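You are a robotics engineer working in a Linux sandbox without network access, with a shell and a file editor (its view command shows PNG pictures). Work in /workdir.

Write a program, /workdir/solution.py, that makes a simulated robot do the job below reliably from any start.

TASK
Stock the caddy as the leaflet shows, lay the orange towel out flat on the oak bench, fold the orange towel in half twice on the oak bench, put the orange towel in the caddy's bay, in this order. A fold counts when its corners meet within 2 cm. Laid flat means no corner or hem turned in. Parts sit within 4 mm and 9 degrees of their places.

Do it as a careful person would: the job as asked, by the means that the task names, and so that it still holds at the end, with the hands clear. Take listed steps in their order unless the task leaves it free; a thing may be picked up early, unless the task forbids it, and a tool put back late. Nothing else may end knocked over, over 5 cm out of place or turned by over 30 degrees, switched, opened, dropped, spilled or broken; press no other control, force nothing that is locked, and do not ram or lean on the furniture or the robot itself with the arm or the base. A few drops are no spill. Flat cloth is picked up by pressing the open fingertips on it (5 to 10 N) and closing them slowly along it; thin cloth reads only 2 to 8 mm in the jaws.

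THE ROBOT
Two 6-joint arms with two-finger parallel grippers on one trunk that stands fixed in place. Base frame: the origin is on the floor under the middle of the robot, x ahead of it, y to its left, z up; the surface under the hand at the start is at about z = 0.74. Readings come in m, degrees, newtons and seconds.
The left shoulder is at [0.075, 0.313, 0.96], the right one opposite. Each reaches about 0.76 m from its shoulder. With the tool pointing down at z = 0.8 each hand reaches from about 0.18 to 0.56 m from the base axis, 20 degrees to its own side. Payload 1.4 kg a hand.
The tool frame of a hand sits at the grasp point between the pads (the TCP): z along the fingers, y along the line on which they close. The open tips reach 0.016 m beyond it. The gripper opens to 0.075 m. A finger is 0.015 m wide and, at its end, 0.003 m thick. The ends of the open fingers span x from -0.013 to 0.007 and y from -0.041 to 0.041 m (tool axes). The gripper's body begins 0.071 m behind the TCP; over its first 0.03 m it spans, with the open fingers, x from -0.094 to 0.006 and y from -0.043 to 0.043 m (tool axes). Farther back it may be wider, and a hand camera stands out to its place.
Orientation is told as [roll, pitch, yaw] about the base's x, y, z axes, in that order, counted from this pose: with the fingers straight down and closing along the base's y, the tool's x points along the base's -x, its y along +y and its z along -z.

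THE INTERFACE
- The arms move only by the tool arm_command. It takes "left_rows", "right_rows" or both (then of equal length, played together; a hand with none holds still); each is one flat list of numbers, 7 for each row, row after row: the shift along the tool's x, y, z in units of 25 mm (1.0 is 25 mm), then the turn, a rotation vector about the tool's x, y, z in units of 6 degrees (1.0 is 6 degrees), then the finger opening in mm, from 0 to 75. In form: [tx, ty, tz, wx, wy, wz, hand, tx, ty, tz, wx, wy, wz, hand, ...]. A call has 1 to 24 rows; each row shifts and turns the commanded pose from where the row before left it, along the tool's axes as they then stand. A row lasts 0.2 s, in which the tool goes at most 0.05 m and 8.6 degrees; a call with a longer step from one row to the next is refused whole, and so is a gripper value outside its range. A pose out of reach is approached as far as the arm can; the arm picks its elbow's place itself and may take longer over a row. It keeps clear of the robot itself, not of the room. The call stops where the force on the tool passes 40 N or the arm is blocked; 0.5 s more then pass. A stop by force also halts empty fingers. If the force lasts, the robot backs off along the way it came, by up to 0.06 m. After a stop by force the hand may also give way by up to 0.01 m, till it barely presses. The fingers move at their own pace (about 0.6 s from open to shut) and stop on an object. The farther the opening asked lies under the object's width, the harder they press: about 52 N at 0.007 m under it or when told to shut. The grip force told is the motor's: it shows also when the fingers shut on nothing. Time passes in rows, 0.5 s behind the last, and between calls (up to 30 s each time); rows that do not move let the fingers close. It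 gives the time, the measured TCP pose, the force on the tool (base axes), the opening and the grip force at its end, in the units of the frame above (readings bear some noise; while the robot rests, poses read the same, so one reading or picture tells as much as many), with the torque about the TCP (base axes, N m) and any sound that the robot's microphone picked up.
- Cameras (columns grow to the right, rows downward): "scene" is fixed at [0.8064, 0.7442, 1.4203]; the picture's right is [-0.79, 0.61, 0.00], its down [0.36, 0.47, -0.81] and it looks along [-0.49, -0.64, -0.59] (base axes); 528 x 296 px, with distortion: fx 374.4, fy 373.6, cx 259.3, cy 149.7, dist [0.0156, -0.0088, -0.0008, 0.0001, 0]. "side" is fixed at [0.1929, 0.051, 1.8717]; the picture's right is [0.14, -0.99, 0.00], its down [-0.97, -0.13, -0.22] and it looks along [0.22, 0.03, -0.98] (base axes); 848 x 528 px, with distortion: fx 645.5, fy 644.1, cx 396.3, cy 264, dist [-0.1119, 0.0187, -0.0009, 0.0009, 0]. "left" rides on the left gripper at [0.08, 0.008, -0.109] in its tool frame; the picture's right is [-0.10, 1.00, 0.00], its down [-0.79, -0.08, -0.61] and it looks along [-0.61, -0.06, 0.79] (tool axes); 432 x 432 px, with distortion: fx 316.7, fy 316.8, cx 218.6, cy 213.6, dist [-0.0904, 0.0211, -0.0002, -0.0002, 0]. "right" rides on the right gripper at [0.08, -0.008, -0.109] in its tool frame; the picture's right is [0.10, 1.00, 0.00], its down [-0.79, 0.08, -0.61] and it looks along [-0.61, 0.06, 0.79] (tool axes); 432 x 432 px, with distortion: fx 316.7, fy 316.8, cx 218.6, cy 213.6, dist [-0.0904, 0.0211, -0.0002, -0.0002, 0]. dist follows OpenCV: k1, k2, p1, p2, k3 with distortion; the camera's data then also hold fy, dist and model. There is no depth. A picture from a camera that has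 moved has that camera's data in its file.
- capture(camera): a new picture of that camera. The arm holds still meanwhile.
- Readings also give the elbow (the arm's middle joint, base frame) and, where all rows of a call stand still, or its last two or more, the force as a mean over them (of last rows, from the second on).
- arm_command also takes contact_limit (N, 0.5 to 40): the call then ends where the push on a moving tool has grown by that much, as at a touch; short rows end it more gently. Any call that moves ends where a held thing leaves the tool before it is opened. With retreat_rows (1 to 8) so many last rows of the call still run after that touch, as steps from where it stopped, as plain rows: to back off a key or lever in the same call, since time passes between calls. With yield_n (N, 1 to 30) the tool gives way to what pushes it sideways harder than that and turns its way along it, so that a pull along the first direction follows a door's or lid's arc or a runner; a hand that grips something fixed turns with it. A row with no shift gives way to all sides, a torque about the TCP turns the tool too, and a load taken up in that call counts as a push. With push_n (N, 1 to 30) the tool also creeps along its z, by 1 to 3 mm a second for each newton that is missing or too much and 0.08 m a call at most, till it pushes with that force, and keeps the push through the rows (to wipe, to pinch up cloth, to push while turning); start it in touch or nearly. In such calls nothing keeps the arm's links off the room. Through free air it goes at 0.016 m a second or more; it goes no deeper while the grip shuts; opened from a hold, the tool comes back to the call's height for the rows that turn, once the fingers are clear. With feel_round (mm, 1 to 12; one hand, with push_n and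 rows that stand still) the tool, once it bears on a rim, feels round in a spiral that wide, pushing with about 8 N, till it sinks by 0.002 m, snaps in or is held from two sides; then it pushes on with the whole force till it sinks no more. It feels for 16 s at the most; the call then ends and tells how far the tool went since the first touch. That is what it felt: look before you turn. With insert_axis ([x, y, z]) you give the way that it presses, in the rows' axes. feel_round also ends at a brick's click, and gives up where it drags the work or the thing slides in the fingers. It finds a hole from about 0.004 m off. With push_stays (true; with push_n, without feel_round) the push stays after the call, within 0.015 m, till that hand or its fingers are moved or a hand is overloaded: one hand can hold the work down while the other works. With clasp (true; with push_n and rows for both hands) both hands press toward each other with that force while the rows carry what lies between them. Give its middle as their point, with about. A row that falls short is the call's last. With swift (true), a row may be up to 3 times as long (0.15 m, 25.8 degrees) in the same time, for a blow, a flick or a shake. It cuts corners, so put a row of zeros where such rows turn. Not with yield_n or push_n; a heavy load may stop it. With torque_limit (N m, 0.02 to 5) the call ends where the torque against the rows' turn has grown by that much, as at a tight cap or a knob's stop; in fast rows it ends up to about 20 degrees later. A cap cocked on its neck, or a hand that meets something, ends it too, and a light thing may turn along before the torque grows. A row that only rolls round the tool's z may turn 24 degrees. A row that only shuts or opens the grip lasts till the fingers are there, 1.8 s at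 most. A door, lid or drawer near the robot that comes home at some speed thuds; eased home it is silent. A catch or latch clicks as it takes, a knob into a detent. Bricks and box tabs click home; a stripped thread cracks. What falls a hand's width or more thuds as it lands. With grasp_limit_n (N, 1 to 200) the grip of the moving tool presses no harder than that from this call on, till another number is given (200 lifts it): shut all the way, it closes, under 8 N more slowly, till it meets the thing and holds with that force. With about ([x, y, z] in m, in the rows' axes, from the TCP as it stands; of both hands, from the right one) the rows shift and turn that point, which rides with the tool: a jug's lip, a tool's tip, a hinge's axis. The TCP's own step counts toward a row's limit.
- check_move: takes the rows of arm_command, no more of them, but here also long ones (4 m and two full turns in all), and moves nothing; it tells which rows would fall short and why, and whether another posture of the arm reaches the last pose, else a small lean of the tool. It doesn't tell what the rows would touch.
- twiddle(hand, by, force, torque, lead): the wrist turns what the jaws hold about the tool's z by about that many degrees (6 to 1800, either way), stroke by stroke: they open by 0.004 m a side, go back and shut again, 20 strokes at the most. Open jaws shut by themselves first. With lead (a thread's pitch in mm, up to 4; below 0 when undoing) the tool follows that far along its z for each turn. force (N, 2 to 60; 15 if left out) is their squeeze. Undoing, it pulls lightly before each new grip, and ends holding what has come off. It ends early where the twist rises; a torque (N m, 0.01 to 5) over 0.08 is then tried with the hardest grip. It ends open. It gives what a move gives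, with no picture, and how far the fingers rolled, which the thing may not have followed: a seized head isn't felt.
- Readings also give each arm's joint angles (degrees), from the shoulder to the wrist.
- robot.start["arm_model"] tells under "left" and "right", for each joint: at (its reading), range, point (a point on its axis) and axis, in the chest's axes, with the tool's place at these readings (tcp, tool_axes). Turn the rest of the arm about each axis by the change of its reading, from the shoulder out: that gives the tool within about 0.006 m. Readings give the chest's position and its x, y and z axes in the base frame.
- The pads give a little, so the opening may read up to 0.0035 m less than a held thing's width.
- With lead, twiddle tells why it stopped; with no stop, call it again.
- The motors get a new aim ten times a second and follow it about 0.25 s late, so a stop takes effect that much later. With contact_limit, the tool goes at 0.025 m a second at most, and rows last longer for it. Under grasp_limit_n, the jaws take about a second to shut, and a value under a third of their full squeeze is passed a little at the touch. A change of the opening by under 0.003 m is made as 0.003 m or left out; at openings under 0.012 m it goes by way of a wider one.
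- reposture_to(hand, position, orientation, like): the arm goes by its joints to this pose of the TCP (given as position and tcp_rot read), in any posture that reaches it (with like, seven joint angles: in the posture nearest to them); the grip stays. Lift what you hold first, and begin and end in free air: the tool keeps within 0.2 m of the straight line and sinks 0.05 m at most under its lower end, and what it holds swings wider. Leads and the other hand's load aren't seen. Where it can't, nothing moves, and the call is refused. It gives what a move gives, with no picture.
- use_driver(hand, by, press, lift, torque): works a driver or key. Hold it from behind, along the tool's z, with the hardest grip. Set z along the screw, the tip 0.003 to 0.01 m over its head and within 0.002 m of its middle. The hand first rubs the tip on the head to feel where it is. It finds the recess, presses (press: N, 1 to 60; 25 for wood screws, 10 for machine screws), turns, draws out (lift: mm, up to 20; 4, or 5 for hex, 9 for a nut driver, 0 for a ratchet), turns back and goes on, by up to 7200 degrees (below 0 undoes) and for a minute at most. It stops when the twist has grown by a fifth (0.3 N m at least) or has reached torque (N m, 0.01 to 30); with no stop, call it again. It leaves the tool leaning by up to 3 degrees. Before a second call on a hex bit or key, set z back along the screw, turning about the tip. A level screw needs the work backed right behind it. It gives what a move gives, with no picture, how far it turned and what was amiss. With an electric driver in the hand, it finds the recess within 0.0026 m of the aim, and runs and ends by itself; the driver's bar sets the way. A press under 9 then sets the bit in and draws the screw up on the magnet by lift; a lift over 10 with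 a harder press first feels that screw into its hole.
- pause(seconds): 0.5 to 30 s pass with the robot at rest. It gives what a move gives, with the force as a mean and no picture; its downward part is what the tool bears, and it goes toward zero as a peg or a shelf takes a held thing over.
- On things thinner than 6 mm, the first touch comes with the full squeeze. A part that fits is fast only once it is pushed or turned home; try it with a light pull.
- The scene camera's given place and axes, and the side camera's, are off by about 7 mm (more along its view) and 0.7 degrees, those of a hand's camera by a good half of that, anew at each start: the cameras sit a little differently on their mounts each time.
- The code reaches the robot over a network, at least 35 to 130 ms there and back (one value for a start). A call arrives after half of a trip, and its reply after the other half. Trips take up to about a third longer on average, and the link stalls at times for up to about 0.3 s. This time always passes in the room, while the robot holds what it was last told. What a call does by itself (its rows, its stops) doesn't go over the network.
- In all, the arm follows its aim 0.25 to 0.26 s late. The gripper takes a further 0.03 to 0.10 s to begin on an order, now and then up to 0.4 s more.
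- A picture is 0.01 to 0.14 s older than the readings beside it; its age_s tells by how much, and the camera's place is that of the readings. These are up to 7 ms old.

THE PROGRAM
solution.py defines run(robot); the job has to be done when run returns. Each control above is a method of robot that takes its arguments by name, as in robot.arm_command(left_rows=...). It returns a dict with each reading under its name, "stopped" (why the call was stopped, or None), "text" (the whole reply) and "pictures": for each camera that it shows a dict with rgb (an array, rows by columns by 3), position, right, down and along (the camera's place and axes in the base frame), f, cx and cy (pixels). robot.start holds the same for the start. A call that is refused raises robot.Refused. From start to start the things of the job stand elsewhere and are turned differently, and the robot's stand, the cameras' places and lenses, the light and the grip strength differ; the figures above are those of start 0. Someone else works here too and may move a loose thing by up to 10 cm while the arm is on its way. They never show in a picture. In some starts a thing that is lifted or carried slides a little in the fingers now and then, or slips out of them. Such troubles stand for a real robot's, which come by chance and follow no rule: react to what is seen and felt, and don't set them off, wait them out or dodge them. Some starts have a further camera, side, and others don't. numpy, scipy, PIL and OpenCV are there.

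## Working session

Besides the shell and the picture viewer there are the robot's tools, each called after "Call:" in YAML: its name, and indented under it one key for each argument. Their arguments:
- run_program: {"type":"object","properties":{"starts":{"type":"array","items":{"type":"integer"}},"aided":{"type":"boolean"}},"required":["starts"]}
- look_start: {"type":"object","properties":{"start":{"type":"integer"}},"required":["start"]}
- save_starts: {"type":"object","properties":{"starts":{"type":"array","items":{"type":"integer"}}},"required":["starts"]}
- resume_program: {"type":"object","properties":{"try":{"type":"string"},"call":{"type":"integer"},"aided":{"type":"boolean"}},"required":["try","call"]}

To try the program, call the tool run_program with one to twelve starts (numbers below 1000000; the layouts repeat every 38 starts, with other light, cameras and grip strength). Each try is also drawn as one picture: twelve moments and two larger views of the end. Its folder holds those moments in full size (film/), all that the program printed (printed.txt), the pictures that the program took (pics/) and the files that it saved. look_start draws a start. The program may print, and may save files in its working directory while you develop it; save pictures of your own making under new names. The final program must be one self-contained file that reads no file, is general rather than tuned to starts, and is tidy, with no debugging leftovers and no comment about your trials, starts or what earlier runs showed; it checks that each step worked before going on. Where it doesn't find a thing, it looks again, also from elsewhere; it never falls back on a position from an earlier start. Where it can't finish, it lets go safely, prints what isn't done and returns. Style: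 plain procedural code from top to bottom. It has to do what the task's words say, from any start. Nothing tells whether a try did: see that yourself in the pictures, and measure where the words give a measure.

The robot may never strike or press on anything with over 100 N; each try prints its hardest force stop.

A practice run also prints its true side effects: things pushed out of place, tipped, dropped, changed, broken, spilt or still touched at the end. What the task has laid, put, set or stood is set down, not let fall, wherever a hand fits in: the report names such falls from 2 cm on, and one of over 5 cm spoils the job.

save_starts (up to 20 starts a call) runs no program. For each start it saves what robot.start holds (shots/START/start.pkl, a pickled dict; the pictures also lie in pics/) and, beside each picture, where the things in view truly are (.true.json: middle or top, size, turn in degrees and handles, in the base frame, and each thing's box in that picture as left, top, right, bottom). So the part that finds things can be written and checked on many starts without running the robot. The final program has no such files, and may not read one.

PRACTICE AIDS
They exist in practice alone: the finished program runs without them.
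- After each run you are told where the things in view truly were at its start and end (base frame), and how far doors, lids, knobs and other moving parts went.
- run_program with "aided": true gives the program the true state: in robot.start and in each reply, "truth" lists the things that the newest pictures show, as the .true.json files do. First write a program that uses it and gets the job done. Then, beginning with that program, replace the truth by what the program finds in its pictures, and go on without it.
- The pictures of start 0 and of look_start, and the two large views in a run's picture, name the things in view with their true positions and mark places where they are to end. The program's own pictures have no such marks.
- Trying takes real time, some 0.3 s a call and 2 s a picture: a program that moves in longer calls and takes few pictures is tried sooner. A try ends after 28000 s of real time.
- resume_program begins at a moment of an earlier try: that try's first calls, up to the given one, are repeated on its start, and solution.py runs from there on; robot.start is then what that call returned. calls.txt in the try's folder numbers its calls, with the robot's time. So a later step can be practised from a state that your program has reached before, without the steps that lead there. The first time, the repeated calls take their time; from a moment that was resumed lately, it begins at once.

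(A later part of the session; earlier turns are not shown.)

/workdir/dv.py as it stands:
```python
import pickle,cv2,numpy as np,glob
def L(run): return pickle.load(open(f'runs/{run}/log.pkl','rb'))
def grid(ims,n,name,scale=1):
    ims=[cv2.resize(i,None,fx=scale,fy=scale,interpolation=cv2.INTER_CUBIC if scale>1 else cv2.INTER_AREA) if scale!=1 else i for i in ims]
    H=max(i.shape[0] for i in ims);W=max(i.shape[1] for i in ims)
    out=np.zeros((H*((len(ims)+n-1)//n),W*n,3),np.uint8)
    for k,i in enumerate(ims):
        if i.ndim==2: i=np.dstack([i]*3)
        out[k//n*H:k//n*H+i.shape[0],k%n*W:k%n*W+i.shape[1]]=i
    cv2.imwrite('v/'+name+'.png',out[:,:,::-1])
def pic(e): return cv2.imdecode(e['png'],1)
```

```bash
cd /workdir; cat t57.py; python t57.py 034; python t57.py 033; python t63.py 034
```

```text
import sys,re,glob,json,numpy as np
run=sys.argv[1]
def nums(s): return np.array([float(x) for x in re.findall(r'-?\d+\.?\d*(?:e-?\d+)?',s)])
def C(l): return np.array(json.loads(re.search(r'\[\[.*?\]\]',l).group(0)))
for f in sorted(glob.glob('runs/%s_start*/log.txt'%run), key=lambda s:int(re.search(r'start(\d+)',s).group(1))):
    s=int(re.search(r'start(\d+)',f).group(1)); ev=None
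    for l in open(f):
        w=l.split()
        if len(w)<3 or not w[0].isdigit(): continue
        rest=' '.join(w[3:])
        if w[2]=='TOWEL' and w[3]=='seen':
            if ev and 'down' in ev:
                c0,c1=ev['c0'],C(l); o=np.argsort(c0[:,1]); R,Lf=o[:2],o[2:]
                L1,L2=R[np.argsort(c0[R,2])]; L4,L3=Lf[np.argsort(c0[Lf,2])]
                way=(c0[R].mean(0)-c0[Lf].mean(0))*[1,1,0]; way/=np.linalg.norm(way); lat=np.array([-way[1],way[0],0])
                h,d=ev['hold'][:3]*1000,ev['down'][:3]*1000
                m=(h-c0[L4])@way; dd=(c1[L1]-d)@way
                rel=[(c1[k]-c1[L1]) for k in (L2,L3,L4)]
                print(s,ev['hand'][0],'w %.1f'%ev['w'],'m %d d %d'%(m,dd),'res %d'%((c1[L4]-c1[L1])@way-(m-dd)),'inset %d'%((c0[L3]-c0[L4])@way),'along',[round(r@way) for r in rel],'lat',[round(r@lat) for r in rel],'latpred %d'%((d-c1[L1])@lat-(h-c0[L4])@lat),'off %d'%((h-c0[L4])@lat),'hold',ev['hold'][3:].round(),'down',ev['down'][2].round(4),ev['down'][3:].round(),'top',l.split(']]')[1].split()[1])
            ev=None; last=C(l)
        elif w[2]=='fold2': ev=dict(c0=last)
        elif ev is not None:
            if w[2]=='holds': ev['hold']=nums(rest)[:6]
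            elif w[2]=='down': ev['down']=nums(rest)[:6]; ev['hand']=w[3]
            elif w[2]=='closed': ev['w']=nums(rest)[9]*1000
78 l w 10.3 m 51 d 23 res -7 inset 10 along [8, 42, 20] lat [15, 23, 14] latpred 7 off 45 hold [ 1. -6. -8.] down 0.7666 [12. -6. -0.] top 0.785
79 l w 10.2 m 51 d 39 res -12 inset 13 along [1, 17, -1] lat [14, 5, -1] latpred -1 off 76 hold [-1. 12. -8.] down 0.7651 [-1. 24. 21.] top 0.778
82 l w 9.5 m 46 d 35 res -9 inset 10 along [-3, 16, 2] lat [5, 16, 6] latpred -1 off 78 hold [-2. 12. -8.] down 0.7666 [-2. 12. 35.] top 0.777
83 l w 7.3 m 48 d 30 res -5 inset 8 along [2, 27, 12] lat [5, 10, 10] latpred 5 off 57 hold [ 1. 12. -8.] down 0.7677 [ 1. 12.  0.] top 0.775
83 l w 8.8 m 48 d 40 res -16 inset 4 along [0, 7, -8] lat [19, 10, 11] latpred 2 off 57 hold [-1. 12. -8.] down 0.7637 [-2. 18. 12.] top 0.79
84 r w 7.1 m 57 d 40 res -11 inset 17 along [9, 15, 5] lat [8, 7, 10] latpred 11 off 64 hold [-4. 36. -8.] down 0.7643 [-3. 19. 35.] top 0.777
85 l w 6.4 m 35 d 43 res -148 inset 0 along [0, -20, -156] lat [3, -16, 109] latpred 16 off 62 hold [-10.  12.  -8.] down 0.7707 [-11.  35.  21.] top 0.773
89 l w 8.5 m 45 d 37 res -7 inset 9 along [4, 13, 0] lat [2, 8, 0] latpred 0 off 56 hold [ 1. 12. -8.] down 0.7669 [ 2. 12. 12.] top 0.784
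90 l w 6.8 m 50 d 42 res -11 inset 16 along [-2, 2, -3] lat [11, 5, 10] latpred 9 off 41 hold [-0. 12. -8.] down 0.7664 [ 0. 11. 21.] top 0.781
96 l w 9.6 m 45 d 36 res -10 inset 13 along [2, 14, -2] lat [3, 6, 3] latpred 4 off 43 hold [-5. 12. -8.] down 0.7678 [-4. 12. 35.] top 0.768
98 l w 8.0 m 43 d 37 res -21 inset 5 along [-5, 11, -15] lat [1, 6, 6] latpred 6 off 42 hold [-19.  12.  -8.] down 0.7675 [ 5. 12. 34.] top 0.772

77 cl [0, -10, 1, 0, 0, 4] w6.2 a [-8, 0, -307, -322] l [-7, 0, -5, 14] z [3, 3, 14, 4] 
78 cl [2, -11, 0, -1, 1, 3] w10.3 a [-8, 0, 33, 12] l [-15, 0, 8, 0] z [3, 8, 3, 27] 
    stow near66 lean0 t12 cl [3, 24, 3, 0, 0, -1] w7.7 a [-11, 0, 29, 9] l [-15, 0, 11, 3] z [3, 9, 3, 22] 
    stow near70 lean0 t12 cl [1, 25, 3, 1, 2, -1] w9.2 a [-12, 0, 30, 9] l [-18, 0, 10, 4] z [3, 8, 3, 21] 
    stow near74 lean0 t12 cl [-1, 25, 2, 1, 1, -2] w13.2 a [-17, 0, 25, -3] l [63, 0, 6, -10] z [9, 9, 9, 24] 
79 cl [-3, -15, -1, 0, -1, 3] w10.2 a [-1, 0, 16, -2] l [-14, 0, -9, -15] z [3, 9, 14, 26] 
    stow near56 lean0 t0 cl [-6, 12, 3, 1, -2, -3] w7.8 a [-2, 0, 14, -4] l [-11, 0, -12, -17] z [3, 9, 13, 27] 
    stow near60 lean0 t12 cl [4, 22, 2, 1, 0, -2] w8.8 a [0, 0, 13, -3] l [-13, 0, -10, -17] z [3, 8, 14, 24] 
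    stow near64 lean0 t0 cl [3, 22, -1, -1, -1, 1] w16.7 a [-55, 0, -1, -25] l [110, 0, -18, -29] z [8, 9, 11, 22] 
82 cl [1, -15, 0, 1, -1, 3] w9.5 a [3, 0, 19, 5] l [-5, 0, 11, 1] z [3, 9, 16, 23] 
83 cl [-2, -11, 0, 0, -1, 3] w7.3 a [-2, 0, 25, 10] l [-5, 0, 5, 5] z [3, 8, 14, 25] 
    stow near73 lean0 t42 a [-2, 0, 25, 10] l [-5, 0, 5, 5] z [3, 8, 14, 25] 
    stow near74 lean0 t42 a [-2, 0, 25, 10] l [-5, 0, 5, 5] z [3, 8, 14, 25] 
    stow near74 lean0 t42 a [-2, 0, 25, 10] l [-5, 0, 5, 5] z [3, 8, 14, 25] 
    stow near74 lean0 t42 a [-2, 0, 25, 10] l [-5, 0, 5, 5] z [3, 8, 14, 25] 
83 cl [-1, -12, 0, 0, -1, 3] w8.8 a [0, 0, 7, -8] l [-19, 0, -9, -8] z [5, 9, 24, 35] 
84 cl [-1, -16, -2, 0, 1, 3] w7.1 a [-9, 0, 6, -3] l [-8, 0, -1, 3] z [3, 9, 14, 24] 
    stow near73 lean0 t12 cl [4, 22, 2, -2, 1, -4] w14.3 a [-11, 0, 1, -10] l [-10, 0, -5, -8] z [3, 7, 11, 20] 
    stow near74 lean0 t12 cl [1, 21, 2, 0, 0, -5] w15.5 a [-14, 0, -12, -16] l [-8, 0, -13, -13] z [9, 16, 19, 27] 
85 cl [0, 3, 1, 1, 0, 5] w6.4 a [0, 0, -20, -156] l [-3, 0, -19, 106] z [-2, 5, -1, 22] 
89 cl [-3, -13, 0, -1, -1, 3] w8.5 a [-4, 0, 9, -4] l [-2, 0, 6, -2] z [3, 8, 12, 22] 
    stow near56 lean0 t30 cl [6, 25, 5, 0, 2, -1] w8.7 a [-3, 0, 7, -6] l [-9, 0, -1, -6] z [3, 7, 11, 24] 
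    stow near60 lean0 t30 cl [0, 22, 3, 0, 2, -2] w9.4 a [-5, 0, 8, -8] l [-13, 0, -1, -5] z [3, 7, 11, 23] 
    stow near64 lean0 t30 cl [-9, 23, 2, -1, 1, -1] w8.8 a [18, 0, 11, -7] l [32, 0, 1, -10] z [9, 9, 12, 21] 
90 cl [4, -17, 0, -2, 1, 2] w6.8 a [2, 0, 4, -1] l [-11, 0, -6, -1] z [3, 9, 15, 33] 
    stow near56 lean0 t12 cl [0, 11, 4, 0, -1, -2] w8.8 a [-3, 0, -3, -4] l [-9, 0, -11, -15] z [3, 7, 16, 24] 
    stow near60 lean0 t12 cl [-1, 12, 2, 0, -1, -3] w10.4 a [-5, 0, -3, -4] l [-12, 0, -13, -17] z [3, 7, 15, 24] 
    stow near64 lean0 t12 cl [-1, 14, 3, 1, 0, -2] w11.2 a [-12, 0, -18, -22] l [-11, 0, -19, -27] z [9, 9, 18, 27] 
96 cl [-1, -13, 0, 0, 0, 3] w9.6 a [-2, 0, 12, -4] l [-3, 0, 3, 0] z [3, 9, 16, 22] 
    stow near66 lean0 t18 cl [4, 18, 3, -1, -1, -2] w8.8 a [-7, 0, 4, -13] l [-11, 0, 1, -4] z [5, 9, 15, 23] 
    stow near70 lean0 t18 cl [-2, 18, 3, 0, 0, -3] w13.2 a [-6, 0, 7, -11] l [-9, 0, -4, -6] z [5, 9, 16, 21] 
    stow near74 lean0 t18 cl [0, 20, 4, 0, 0, -3] w14.0 a [-8, 0, 6, -15] l [-12, 0, -6, -7] z [10, 14, 21, 31] 
98 cl [-1, -10, 1, -1, 0, 3] w8.0 a [5, 0, 17, -10] l [-1, 0, 5, 5] z [3, 9, 17, 31] 
    stow near56 lean0 t18 cl [2, 4, 5, 0, -1, -4] w9.0 a [2, 0, 17, -6] l [-2, 0, 5, 0] z [3, 9, 18, 28] 
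    stow near60 lean0 t12 cl [-1, 12, 4, 0, -1, -3] w9.1 a [-1, 0, 17, -1] l [-1, 0, 7, -3] z [3, 9, 18, 25] 
    stow near64 lean0 t12 cl [1, 18, 2, 0, -2, -1] w9.4 a [-66, 0, 11, 2] l [26, 0, -31, -35] z [8, 9, 22, 36] 
```

```bash
cd /workdir; cat mkres.sh; cat mk.sh; ls -la runs/035_start130; grep -h MARK runs/035_start1{29,30,32,33,37,38,44,51}/log.txt; sed -n 1,6p runs/035_start130/calls.txt | cut -c1-200; cat st.sh; cat t23.py; python -c "import mujoco" 
```

```text
# usage: sh mkres.sh runs/X/laid.pkl exp.py  -> solution.py with the pickled state embedded
python - "$1" <<'P'
import pickle,base64,zlib,sys
s=pickle.load(open(sys.argv[1],'rb')); s['sightings']=[]; t=s.pop('reply')['time']
open('/tmp/embed.py','w').write('\n\nimport base64, zlib, pickle\nSAVED = %r\n'%base64.b64encode(zlib.compress(pickle.dumps(s)))+'''def restore(robot):
    state.clear(); state.update(pickle.loads(zlib.decompress(base64.b64decode(SAVED))), robot=robot, reply=robot.start)
''')
import os,re
for l in open(os.path.dirname(sys.argv[1])+'/calls.txt'):
    if ('%.1f'%t) in l: print(l.strip()[:100])
P
cat /tmp/embed.py ${2:-exp.py} > /tmp/exp_res.py; sh mk.sh /tmp/exp_res.py
cat src/kin.py src/cam.py src/see.py prof.py src/see2.py src/cal.py src/bench.py src/move.py src/survey.py src/stock.py $(ls src/towel.py 2>/dev/null) ${1:-src/job.py} src/dev.py > solution.py; python -m py_compile solution.py
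total 63832
drwxr-xr-x   4 agent agent     4096 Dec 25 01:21 .
drwxr-xr-x 113 agent agent     4096 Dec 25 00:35 ..
-rw-r--r--   1 agent agent    19505 Jan  1  1970 calls.txt
drwxr-xr-x   2 agent agent     4096 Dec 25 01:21 film
-rw-r--r--   1 agent agent  1423368 Jan  1  1970 film.png
-rw-r--r--   1 agent agent   385874 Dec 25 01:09 fold1.pkl
-rw-r--r--   1 agent agent   385958 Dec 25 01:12 fold2.pkl
-rw-r--r--   1 agent agent   385879 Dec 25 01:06 laid.pkl
-rw-r--r--   1 agent agent 61715581 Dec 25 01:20 log.pkl
-rw-r--r--   1 agent agent    77063 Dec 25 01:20 log.txt
drwxr-xr-x   2 agent agent    20480 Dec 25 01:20 pics
-rw-r--r--   1 agent agent        5 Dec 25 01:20 printed.txt
-rw-r--r--   1 agent agent   385876 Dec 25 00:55 room.pkl
-rw-r--r--   1 agent agent   141674 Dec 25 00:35 solution.py
-rw-r--r--   1 agent agent   379239 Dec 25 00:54 stocked.pkl
628 #90 MARK stocked 628.8
641 #93 MARK room 641.1
1118 #131 MARK laid 1118.3
1276 #149 MARK fold1 1276.6
1335 #158 MARK fold2 1335.0
673 #91 MARK stocked 673.8
689 #94 MARK room 689.3
973 #116 MARK laid 973.2
1060 #128 MARK fold1 1060.0
1119 #137 MARK fold2 1119.0
621 #88 MARK stocked 621.4
634 #91 MARK room 634.7
907 #111 MARK laid 907.4
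1005 #123 MARK fold1 1005.0
1059 #132 MARK fold2 1059.3
1581 #203 MARK laid 1581.1
579 #84 MARK stocked 579.1
610 #91 MARK room 610.0
1229 #135 MARK laid 1229.3
1317 #147 MARK fold1 1317.5
1378 #156 MARK fold2 1378.7
670 #88 MARK stocked 670.9
706 #95 MARK room 706.7
1098 #123 MARK laid 1098.0
1186 #135 MARK fold1 1186.7
1249 #144 MARK fold2 1249.6
1715 #210 MARK laid 1715.0
620 #87 MARK stocked 620.6
654 #94 MARK room 654.5
944 #116 MARK laid 944.2
1039 #128 MARK fold1 1039.6
1100 #137 MARK fold2 1100.1
625 #86 MARK stocked 625.3
660 #93 MARK room 660.1
1117 #127 MARK laid 1117.3
1208 #139 MARK fold1 1208.4
1268 #148 MARK fold2 1268.9
599 #87 MARK stocked 599.9
628 #94 MARK room 628.1
742 #104 MARK laid 742.4
842 #116 MARK fold1 842.8
898 #125 MARK fold2 898.6
1300 #191 MARK laid 1300.3
1 2.0 s arm_command
2 2.0 s capture
3 2.1 s capture
4 3.9 s arm_command
5 4.0 s capture
6 4.1 s capture
# towel part of a log, compact
awk '/MARK stocked/{f=1} f' runs/$1/log.txt | grep -v -E " (move|travel|nudge|station|MOVED|span|MARK|holds|edge|down|pressed|closed|caddy) |TOWEL (pinched|hung|taut|lain|over|down|[123][a-z]*) " | sed -E 's/array//g; s/ +/ /g; s/, /,/g; s/\[ /[/g' | cut -c1-${2:-170}
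from dv import *
import sys
# run:k for hand views, run:tag:cam for snaps
ims=[]
for a in sys.argv[3:]:
    p=a.split(':'); D=L(p[0])
    if len(p)==2: im=pic(D['log'][int(p[1])])
    else:
        im=cv2.imdecode([s for s in D['snaps'] if s[0]==p[1] and s[1]==p[2]][int(p[3]) if len(p)>3 else 0][2],1)
        if p[2]=='side': im=im[60:492,210:642]
        else: im=cv2.resize(im[20:296,110:386],(432,432),interpolation=cv2.INTER_CUBIC)
    ims.append(im)
grid(ims,int(sys.argv[1]),'a',float(sys.argv[2]))
```

```bash
cd /workdir; cat t58.py | head -40; python t58.py 035; python t58.py 034; grep -h "END real" runs/035_start*/log.txt; cat src/kin.py | sed -n 1,96p
```

```text
import sys,re,glob,json,numpy as np
run=sys.argv[1]
def nums(s): return np.array([float(x) for x in re.findall(r'-?\d+\.?\d*(?:e-?\d+)?',s)])
def C(l): return np.array(json.loads(re.search(r'\[\[.*?\]\]',l).group(0)))
R={'left':[],'right':[]}
for f in sorted(glob.glob('runs/%s_start*/log.txt'%run), key=lambda s:int(re.search(r'start(\d+)',s).group(1))):
    s=int(re.search(r'start(\d+)',f).group(1)); ev=None
    for l in open(f):
        w=l.split()
        if len(w)<3 or not w[0].isdigit(): continue
        rest=' '.join(w[3:])
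        if w[2]=='TOWEL' and w[3]=='seen':
            if ev and 'downright' in ev:
                c0,c1=ev['c0'],C(l); o=np.argsort(c0[:,0]); N,F=o[:2],o[2:]
                N=N[np.argsort(-c0[N,1])]; F=F[np.argsort(-c0[F,1])]
                way=(c0[N].mean(0)-c0[F].mean(0))*[1,1,0]; way/=np.linalg.norm(way); lat=np.array([way[1],-way[0],0])
                for i,hand in enumerate(('left','right')):
                    out=lat*(1-2*i)
                    h,d=ev['hold'][6*i:6*i+3]*1000,ev['down'+hand][:3]*1000
                    cd=ev['cd']
                    m=np.array([(h-c0[F[i]])@way,(c0[F[i]]-h)@out]); dd=np.array([(cd[N[i]]-d)@way,(cd[N[i]]-d)@out]); fin=np.array([(c1[F[i]]-c1[N[i]])@way,(c1[F[i]]-c1[N[i]])@out]); mv=np.array([(c1[N[i]]-cd[N[i]])@way,(c1[N[i]]-cd[N[i]])@out])
                    R[hand].append([*fin,*(m-dd),*(fin-m+dd)])
                    print(s,hand[0],'w %.1f'%ev['w'+hand],'fin',fin.round(),'m',m.round(),'m-d',(m-dd).round(),'res',(fin-m+dd).round(),'mv',mv.round(),'hold',ev['hold'][6*i+3:6*i+6].round(),'down',ev['down'+hand][2].round(3),ev['down'+hand][3:].round(),'top',l.split(']]')[1].split()[1])
            ev=None; last=C(l)
        elif w[2]=='fold1': ev=dict(c0=last)
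        elif ev is not None:
            if w[2]=='holds': ev['hold']=nums(rest)[:12]
            elif w[2]=='down': ev['down'+w[3]]=nums(rest)[:6]
            elif w[2]=='closed': ev['w'+w[3]]=nums(rest)[9]*1000
            elif w[2]=='TOWEL' and w[3]=='down': ev['cd']=C(l)
for h in R: print(h,np.median(R[h],0).round(1),np.std(R[h],0).round(1))
129 l w 5.6 fin [-3. -9.] m [35. 40.] m-d [-3. -3.] res [-0. -6.] mv [0. 0.] hold [-44.  24.  -4.] down 0.754 [-133.   13.   23.] top 0.768
129 r w 2.8 fin [-16. -11.] m [33. 40.] m-d [3. 5.] res [-19. -16.] mv [ 1. -1.] hold [46. 24.  4.] down 0.754 [135.  12. -26.] top 0.768
130 l w 3.6 fin [ -2. -10.] m [26. 39.] m-d [5. 1.] res [ -7. -11.] mv [1. 3.] hold [-51.  18.  -4.] down 0.753 [-141.   12.    7.] top 0.757
130 r w 2.7 fin [-2. -3.] m [25. 37.] m-d [4. 9.] res [ -6. -12.] mv [1. 0.] hold [39. 12.  4.] down 0.752 [129.  30. -15.] top 0.757
131 l w 2.5 fin [ 20. -25.] m [20. 39.] m-d [ 6. -6.] res [ 14. -20.] mv [-0.  1.] hold [-43.  24.  -4.] down 0.756 [-133.   18.   14.] top 0.763
131 r w 3.9 fin [4. 6.] m [19. 79.] m-d [-1. 15.] res [  5. -10.] mv [0. 1.] hold [37. 30.  4.] down 0.752 [147.  18. -20.] top 0.763
132 l w 3.0 fin [ -9. -11.] m [23. 42.] m-d [-4. -3.] res [-5. -8.] mv [-0. -1.] hold [-52.  24.  -4.] down 0.753 [-130.   12.   25.] top 0.761
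132 r w 3.7 fin [-15.   3.] m [20. 75.] m-d [-16.  10.] res [ 1. -7.] mv [1. 1.] hold [38. 18.  4.] down 0.753 [128.  30. -26.] top 0.761
133 l w 2.8 fin [ -0. -12.] m [17. 42.] m-d [ 4. -2.] res [ -5. -10.] mv [-1. -1.] hold [-42.  18.  -4.] down 0.755 [-132.   18.    7.] top 0.756
133 r w 2.4 fin [-2.  6.] m [20. 43.] m-d [ 8. 14.] res [-9. -7.] mv [3. 3.] hold [48. 30.  4.] down 0.754 [138.  25. -25.] top 0.756
137 l w 3.7 fin [-10.  -8.] m [24. 42.] m-d [-6.  5.] res [ -5. -14.] mv [0. 0.] hold [-48.  24.  -4.] down 0.756 [-126.   18.   25.] top 0.768
137 r w 2.7 fin [-5.  1.] m [23. 38.] m-d [5. 8.] res [-10.  -8.] mv [3. 4.] hold [42. 30.  4.] down 0.754 [131.  18. -24.] top 0.768
138 l w 3.2 fin [ 1. -8.] m [22. 37.] m-d [ 2. -8.] res [-1. -0.] mv [ 0. -1.] hold [-35.  12.  -4.] down 0.756 [-125.   31.   15.] top 0.757
138 r w 2.5 fin [-0. -6.] m [ 8. 82.] m-d [-6.  9.] res [  6. -15.] mv [1. 2.] hold [45. 30.  4.] down 0.754 [156.  18.   0.] top 0.757
144 l w 5.3 fin [-18.  -7.] m [22. 37.] m-d [-6. -3.] res [-12.  -4.] mv [ 2. -0.] hold [-36.  42.  -4.] down 0.754 [-134.   18.   20.] top 0.765
144 r w 2.7 fin [-1. -5.] m [24. 40.] m-d [ 8. 14.] res [ -9. -19.] mv [ 1. -1.] hold [52. 42.  4.] down 0.757 [125.  37. -28.] top 0.765
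151 l w 3.8 fin [ -6. -15.] m [15. 42.] m-d [-10.   3.] res [  3. -18.] mv [2. 0.] hold [-38.  24.  -4.] down 0.753 [-128.   19.   25.] top 0.758
151 r w 2.4 fin [-9.  9.] m [25. 31.] m-d [-1.  5.] res [-8.  4.] mv [4. 2.] hold [52. 42.  4.] down 0.755 [141.   2. -27.] top 0.758
left [ -2.9  -9.8  -2.5  -2.7  -4.7 -10.2] [9.9 5.3 5.3 3.9 7.  6. ]
right [-1.7  0.7  2.6  8.9 -7.5 -9.5] [6.6 6.3 7.2 3.6 7.5 6.4]
76 l w 5.4 fin [-2. -8.] m [23. 40.] m-d [1. 2.] res [ -4. -10.] mv [-1.  0.] hold [-48.  24.  -4.] down 0.752 [-127.   12.   15.] top 0.767
76 r w 2.7 fin [  3. -10.] m [11. 82.] m-d [-31.  12.] res [ 34. -22.] mv [ 2. -2.] hold [32. 30.  4.] down 0.757 [142.  11.  -8.] top 0.767
77 l w 3.0 fin [ 11. -18.] m [29. 39.] m-d [22.  0.] res [-11. -18.] mv [3. 3.] hold [-43.  42.  -4.] down 0.752 [-133.   38.   26.] top 0.763
77 r w 4.8 fin [-8.  8.] m [28. 39.] m-d [-13.  13.] res [ 6. -5.] mv [-0. -1.] hold [47. 24.  4.] down 0.754 [136.  19. -16.] top 0.763
78 l w 4.5 fin [ 0. -9.] m [23. 41.] m-d [10. -1.] res [-9. -8.] mv [ 1. -1.] hold [-43.  36.  -4.] down 0.754 [-133.   18.   25.] top 0.766
78 r w 4.5 fin [17. -3.] m [23. 31.] m-d [-4.  8.] res [ 21. -11.] mv [ 1. -2.] hold [55. 42.  4.] down 0.756 [128.  18. -28.] top 0.766
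78 l w 3.5 fin [ -4. -10.] m [18. 42.] m-d [-2. -3.] res [-2. -7.] mv [ 1. -1.] hold [-44.  12.  -4.] down 0.754 [-134.   30.    7.] top 0.761
78 r w 4.7 fin [-18.   8.] m [23. 41.] m-d [-7. 13.] res [-11.  -5.] mv [ 4. -1.] hold [46. 18.  4.] down 0.756 [136.  18.  -8.] top 0.761
79 l w 3.7 fin [ -4. -14.] m [27. 44.] m-d [-0. -7.] res [-4. -6.] mv [1. 1.] hold [-56.  42.  -4.] down 0.754 [-129.   18.   16.] top 0.76
79 r w 2.7 fin [-13.   0.] m [28. 42.] m-d [ 2. 13.] res [-15. -12.] mv [1. 0.] hold [42. 24.  4.] down 0.752 [132.  30. -25.] top 0.76
79 l w 4.1 fin [  5. -14.] m [26. 37.] m-d [-7. -1.] res [ 12. -13.] mv [-1. -2.] hold [-44.  36.  -4.] down 0.754 [-134.   25.   15.] top 0.771
79 r w 3.1 fin [-5.  1.] m [22. 41.] m-d [ 8. 12.] res [-13. -11.] mv [ 2. -0.] hold [46. 30.  4.] down 0.753 [136.  24. -24.] top 0.771
82 l w 4.1 fin [ -8. -11.] m [26. 38.] m-d [-1. -2.] res [-7. -9.] mv [ 1. -0.] hold [-48.  30.  -4.] down 0.755 [-110.   12.    8.] top 0.758
82 r w 2.7 fin [-5. -2.] m [28. 38.] m-d [ 8. 12.] res [-13. -14.] mv [2. 0.] hold [50. 42.  4.] down 0.756 [124.  37. -17.] top 0.758
83 l w 4.2 fin [-1. -8.] m [25. 44.] m-d [3. 2.] res [ -3. -10.] mv [ 2. -1.] hold [-44.  12.  -4.] down 0.753 [-133.   31.   25.] top 0.756
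83 r w 3.2 fin [-5.  1.] m [26. 40.] m-d [-2.  8.] res [-3. -6.] mv [ 1. -2.] hold [46. 12.  4.] down 0.753 [149.   0.   0.] top 0.756
83 l w 3.5 fin [-3. -5.] m [20. 45.] m-d [2. 4.] res [-5. -9.] mv [ 1. -1.] hold [-47.  24.  -4.] down 0.753 [-137.   18.   26.] top 0.761
83 r w 4.9 fin [-18.  -2.] m [27. 35.] m-d [-10.   5.] res [-8. -7.] mv [2. 0.] hold [43. 30.  4.] down 0.753 [133.  -6.  -8.] top 0.761
84 l w 4.8 fin [  8. -17.] m [27. 33.] m-d [13. -4.] res [ -5. -13.] mv [1. 2.] hold [-48.  24.  -4.] down 0.752 [-138.   18.   15.] top 0.766
84 r w 4.1 fin [-14.   4.] m [28. 40.] m-d [-1. 13.] res [-13.  -8.] mv [1. 0.] hold [42. 18.  4.] down 0.754 [132.  24. -24.] top 0.766
85 l w 3.5 fin [27.  0.] m [17. 40.] m-d [-5. -3.] res [32.  3.] mv [-1.  0.] hold [-53.  42.  -4.] down 0.759 [-144.   -7.   26.] top 0.762
85 r w 2.9 fin [-3.  2.] m [21. 74.] m-d [-4. 16.] res [  1. -14.] mv [-0.  1.] hold [37. 24.  4.] down 0.755 [127.  18. -25.] top 0.762
89 l w 2.7 fin [-3. -9.] m [25. 39.] m-d [ 8. -0.] res [-11.  -9.] mv [ 4. -1.] hold [-43.  12.  -4.] down 0.752 [-132.   18.   15.] top 0.759
89 r w 3.1 fin [-3.  3.] m [23. 68.] m-d [0. 8.] res [-3. -5.] mv [0. 0.] hold [55. 36.  4.] down 0.755 [128.  30. -27.] top 0.759
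90 l w 2.6 fin [  6. -16.] m [25. 39.] m-d [ 4. -2.] res [  2. -14.] mv [1. 2.] hold [-48.  24.  -4.] down 0.755 [-137.    0.    7.] top 0.76
90 r w 2.6 fin [-12.  -5.] m [13. 79.] m-d [-3.  9.] res [ -8. -13.] mv [1. 1.] hold [32. 30.  4.] down 0.755 [142.  18. -20.] top 0.76
96 l w 5.6 fin [  3. -13.] m [ 8. 42.] m-d [-9. -2.] res [ 12. -12.] mv [ 1. -3.] hold [-41.  36.  -4.] down 0.754 [-122.   -5.   21.] top 0.759
96 r w 2.8 fin [-4.  2.] m [13. 57.] m-d [-6.  6.] res [ 2. -5.] mv [4. 4.] hold [29. 42.  4.] down 0.754 [139.  19. -20.] top 0.759
98 l w 3.8 fin [ 1. -5.] m [17. 35.] m-d [-6. -2.] res [ 7. -3.] mv [0. 0.] hold [-52.  24.  -4.] down 0.758 [-115.    6.   15.] top 0.761
98 r w 2.9 fin [ -1. -10.] m [23. 78.] m-d [ 5. 10.] res [ -5. -20.] mv [-0.  2.] hold [38. 36.  4.] down 0.757 [127.  30. -25.] top 0.761
left [  0.3 -10.    1.2  -1.8  -3.5  -8.9] [ 8.2  4.8  8.   2.7 11.1  4.7]
right [ -5.    1.   -3.3  11.9  -5.2 -10.9] [ 8.6  5.2  9.2  3.  13.3  5.3]
208 #53 END real 401 cpu 33
1755 #175 END real 3509 cpu 122
1777 #222 END real 3376 cpu 132
1294 #161 END real 2713 cpu 95
1838 #184 END real 3820 cpu 138
1581 #203 END real 3068 cpu 198
1761 #214 END real 3750 cpu 174
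1742 #216 END real 3448 cpu 195
1337 #169 END real 2867 cpu 115
1773 #187 END real 3974 cpu 129
1792 #168 END real 3918 cpu 133
1326 #197 END real 2666 cpu 149
import functools
import math
import numpy as np
import cv2
from scipy.spatial.transform import Rotation
from scipy import ndimage

# ---------------------------------------------------------------- geometry of the robot

BENCH_Z = 0.74
UP = np.array([0.0, 0.0, 1.0])
TOOL_DOWN = np.diag([-1.0, 1.0, -1.0])
ARM_BASE = {"left": np.array([0.06, 0.3, 0.96]), "right": np.array([0.06, -0.3, 0.96])}
OTHER = {"left": "right", "right": "left"}
SHOULDER_OUT, UPPER_ARM, FOREARM, FOREARM_BEND = 0.02, 0.264, 0.2523, 13.76
WRIST_LINK, WRIST_TO_TCP = 0.0736, np.array([0.044, 0.0, 0.1667])
JOINT_LOW = np.array([-140.0, -80.0, 37.0, -86.0, 10.0, -113.0])
JOINT_HIGH = np.array([140.0, 110.0, 165.0, 86.0, 170.0, 113.0])


def unit(v):
    v = np.asarray(v, float)
    return v / (np.linalg.norm(v) + 1e-12)


def cross(a, b):
    return np.array([a[1] * b[2] - a[2] * b[1], a[2] * b[0] - a[0] * b[2], a[0] * b[1] - a[1] * b[0]])


def rot(vector):
    return cv2.Rodrigues(np.asarray(vector, float))[0]


def rotvec(matrix):
    return Rotation.from_matrix(matrix).as_rotvec()


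def wrap(degrees):
    return (degrees + 180.0) % 360.0 - 180.0


def heading(degrees):
    return np.array([math.cos(math.radians(degrees)), math.sin(math.radians(degrees)), 0.0])


def bearing(v):
    return math.degrees(math.atan2(v[1], v[0]))


def tool_axes(yaw, tilt=0.0, lean=0.0):
    """Fingers down, swung forward by tilt and to the left by lean, the whole turned by yaw."""
    return rot([0, 0, math.radians(yaw)]) @ rot([0, -math.radians(tilt), 0]) @ rot([math.radians(lean), 0, 0]) @ TOOL_DOWN


def joints_for(hand, p, R):
    """Joint angles (degrees) that put the TCP at p, R; the elbow is straight where the arm is too short."""
    wrist = p - R @ WRIST_TO_TCP - ARM_BASE[hand]
    swing = bearing(wrist)
    out, side = heading(swing), heading(swing + 90)
    z = R[:, 2]
    pitch = math.degrees(math.atan2(z @ out, z[2])) % 360.0
    link = math.sin(math.radians(pitch)) * out + math.cos(math.radians(pitch)) * UP
    hinge = cross(link, side)
    roll = math.degrees(math.atan2(R[:, 1] @ hinge, -R[:, 0] @ hinge))
    end = wrist - WRIST_LINK * link - SHOULDER_OUT * out
    d = math.hypot(end @ out, end[2])
    bend = math.acos(min(1.0, max(-1.0, (d * d - UPPER_ARM ** 2 - FOREARM ** 2) / (2 * UPPER_ARM * FOREARM))))
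    shoulder = math.degrees(math.atan2(end @ out, end[2])
                            - math.atan2(FOREARM * math.sin(bend), UPPER_ARM + FOREARM * math.cos(bend)))
    elbow = math.degrees(bend) + FOREARM_BEND
    return np.array([swing, shoulder, elbow, wrap(pitch - shoulder - elbow),
                     90.0 + math.degrees(math.asin(np.clip(z @ side, -1, 1))), roll])


def joint_margin(q):
    """Degrees that the tightest joint has left; below zero the pose is out of reach."""
    return float(min((q - JOINT_LOW).min(), (JOINT_HIGH - q).min()))


def pose_for(hand, q):
    """TCP position and axes at these joint angles."""
    out, side = heading(q[0]), heading(q[0] + 90)

    def direction(angle):
        return math.sin(math.radians(angle)) * out + math.cos(math.radians(angle)) * UP

    link = direction(q[1] + q[2] + q[3])
    wrist = (ARM_BASE[hand] + SHOULDER_OUT * out + UPPER_ARM * direction(q[1])
             + FOREARM * direction(q[1] + q[2] - FOREARM_BEND) + WRIST_LINK * link)
    hinge = cross(link, side)
    z = math.cos(math.radians(q[4] - 90)) * link + math.sin(math.radians(q[4] - 90)) * side
    across = cross(hinge, z)
    c, s = math.cos(math.radians(q[5])), math.sin(math.radians(q[5]))
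    x, y = -c * hinge + s * across, s * hinge + c * across
    R = np.column_stack([x, y, z])
    return wrist + R @ WRIST_TO_TCP, R
```

```bash
cd /workdir; grep -E "TOWEL (seen|down|opened|over|low|1pinched)" runs/035_start130/log.txt | sed -n 4,14p | cut -c1-170; python t23.py 4 0.9 035_start130:125 035_start130:126 035_start130:127 035_start130:124 035_start133:144 035_start133:145 035_start133:146 035_start133:143
```

```text
857 #106 TOWEL opened [[283, 215, 743], [276, -83, 741], [524, -155, 743], [580, 155, 746]] 0.95 0.761 
880 #110 TOWEL seen [[283, 215, 743], [272, -87, 743], [524, -155, 743], [580, 155, 746]] 0.96 0.76 
948 #112 TOWEL opened [[269, 200, 743], [232, -114, 743], [532, -145, 743], [577, 167, 743]] 1.0 0.75 
972 #116 TOWEL seen [[269, 200, 743], [232, -114, 743], [539, -144, 744], [578, 168, 746]] 1.0 0.748 
1011 #118 TOWEL 1pinched [[270, 197, 743], [238, -115, 743], [529, -111, 767], [549, 138, 765]] 0.98 0.767 
1019 #120 TOWEL over [[270, 197, 743], [238, -115, 743], [298, -102, 816], [329, 159, 814]] 0.53 0.816 
1022 #122 TOWEL low [[270, 197, 743], [238, -115, 743], [273, -98, 781], [300, 162, 778]] 0.52 0.781 
1027 #124 TOWEL down [[269, 196, 743], [239, -116, 743], [267, -100, 764], [290, 161, 766]] 0.52 0.766 
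1030 #124 TOWEL opened [[268, 199, 745], [238, -116, 743], [240, -113, 749], [269, 189, 755]] 0.52 0.757 
1059 #128 TOWEL seen [[268, 199, 745], [238, -116, 743], [240, -113, 749], [269, 189, 754]] 0.52 0.757 
1086 #131 TOWEL over [[244, -25, 809], [227, -78, 743], [229, -77, 749], [251, -25, 816]] 0.26 0.827 
```

View /workdir/v/a.png

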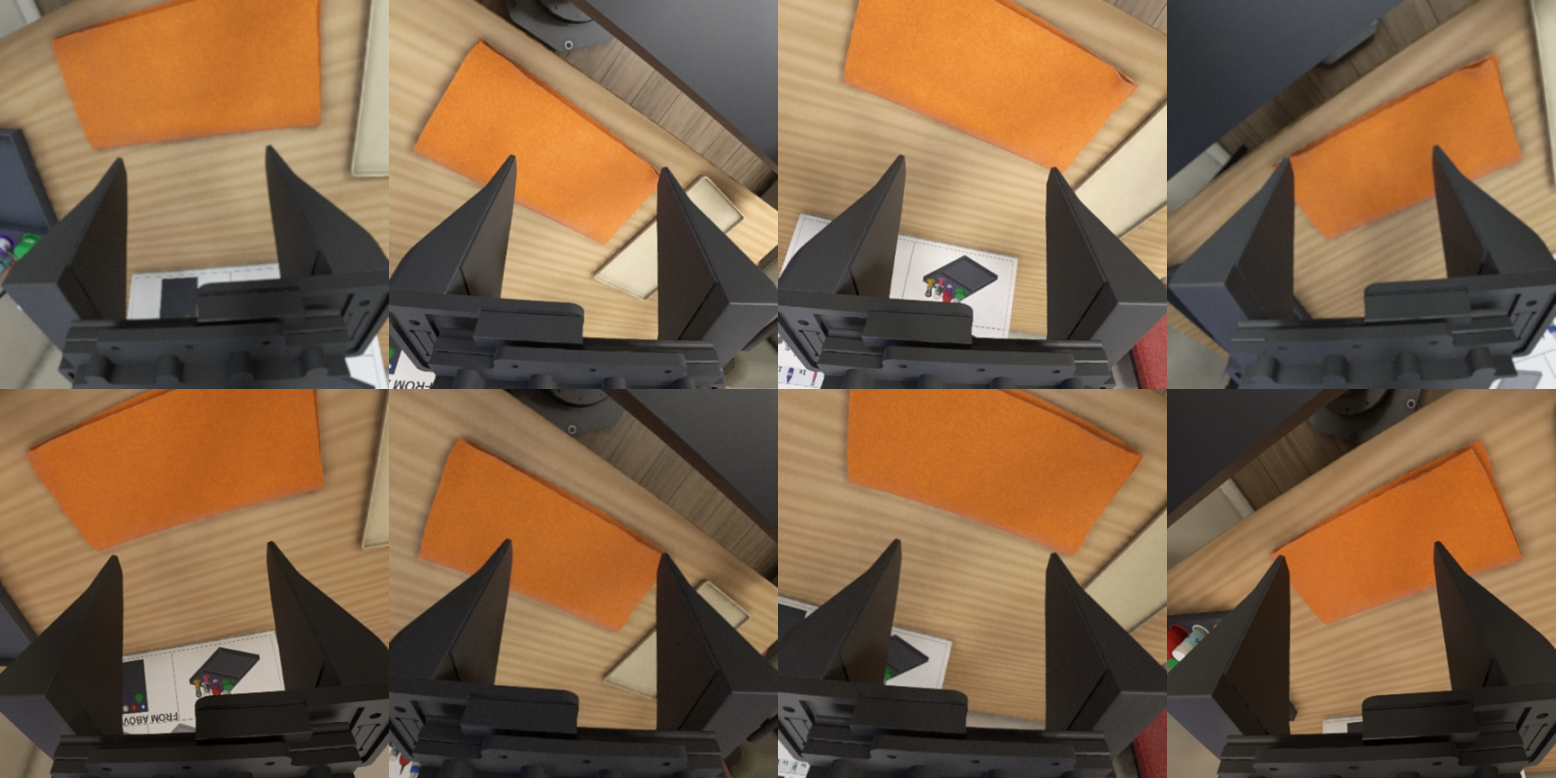

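```bash
cd /workdir; cp -r src src_035; cp solution.py /tmp/sol035.py; cat > solution.py <<'E'
import time
def run(robot):
    t0 = time.time()
    for k in range(6):
        robot.pause(seconds=3)
    print(time.strftime('%H:%M:%S', time.gmtime(t0)), time.strftime('%H:%M:%S', time.gmtime()), robot.start['time'])
E
```

```text
(no output)
```

Call:
resume_program:
  try: "035_start130"
  call: 4
  aided: true

```text
start 130: the program ran to its end; ended at 25 s after 6 calls; force stops 0; side effects: none; picture: runs/036_start130/film.png
truly, at the start (base frame, m): grey cleaning caddy middle [0.461, -0.405, 0.754], turned -104.0 degrees; blue screen spray middle [0.474, 0.333, 0.808], turned -98.0 degrees; red air blower middle [0.399, 0.341, 0.808], turned -98.0 degrees; white swab tube middle [0.399, 0.269, 0.787], turned -98.0 degrees; yellow key brush middle [0.565, 0.28, 0.794], turned -75.0 degrees; green gel tub middle [0.305, 0.355, 0.772], turned -98.0 degrees; purple lube bottle middle [0.272, 0.287, 0.786], turned -98.0 degrees; pink keycap puller middle [0.335, 0.278, 0.798], turned -98.0 degrees; orange towel middle [0.398, 0.02, 0.758], its own corners [[0.376, 0.066, 0.743], [0.29, -0.033, 0.751], [0.491, -0.07, 0.743], [0.505, 0.116, 0.744]], 37% lying open; oak bench top [0.607, -0.02, 0.74], turned -90.0 degrees; caddy's bay top [0.405, -0.39, 0.746], turned -104.0 degrees; beige supplies tray middle [0.375, 0.311, 0.746], turned -98.0 degrees
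truly, at the end (base frame, m): grey cleaning caddy middle [0.461, -0.405, 0.754], turned -104.0 degrees; blue screen spray middle [0.474, 0.333, 0.808], turned -98.0 degrees; red air blower middle [0.399, 0.341, 0.808], turned -98.0 degrees; white swab tube middle [0.399, 0.269, 0.787], turned -98.0 degrees; yellow key brush middle [0.565, 0.28, 0.794], turned -75.0 degrees; green gel tub middle [0.305, 0.355, 0.772], turned -98.0 degrees; purple lube bottle middle [0.272, 0.287, 0.786], turned -98.0 degrees; pink keycap puller middle [0.335, 0.278, 0.798], turned -98.0 degrees; orange towel middle [0.398, 0.02, 0.758], its own corners [[0.376, 0.066, 0.743], [0.29, -0.033, 0.751], [0.491, -0.07, 0.743], [0.505, 0.116, 0.744]], 37% lying open; oak bench top [0.607, -0.02, 0.74], turned -90.0 degrees; caddy's bay top [0.405, -0.39, 0.746], turned -104.0 degrees; beige supplies tray middle [0.375, 0.311, 0.746], turned -98.0 degrees; light tiles plug middle [0.5, -0.673, 1.0], turned -180.0 degrees; light tiles lead middle [0.442, -0.687, 1.012]
01:50:56 01:51:13 3.9
```

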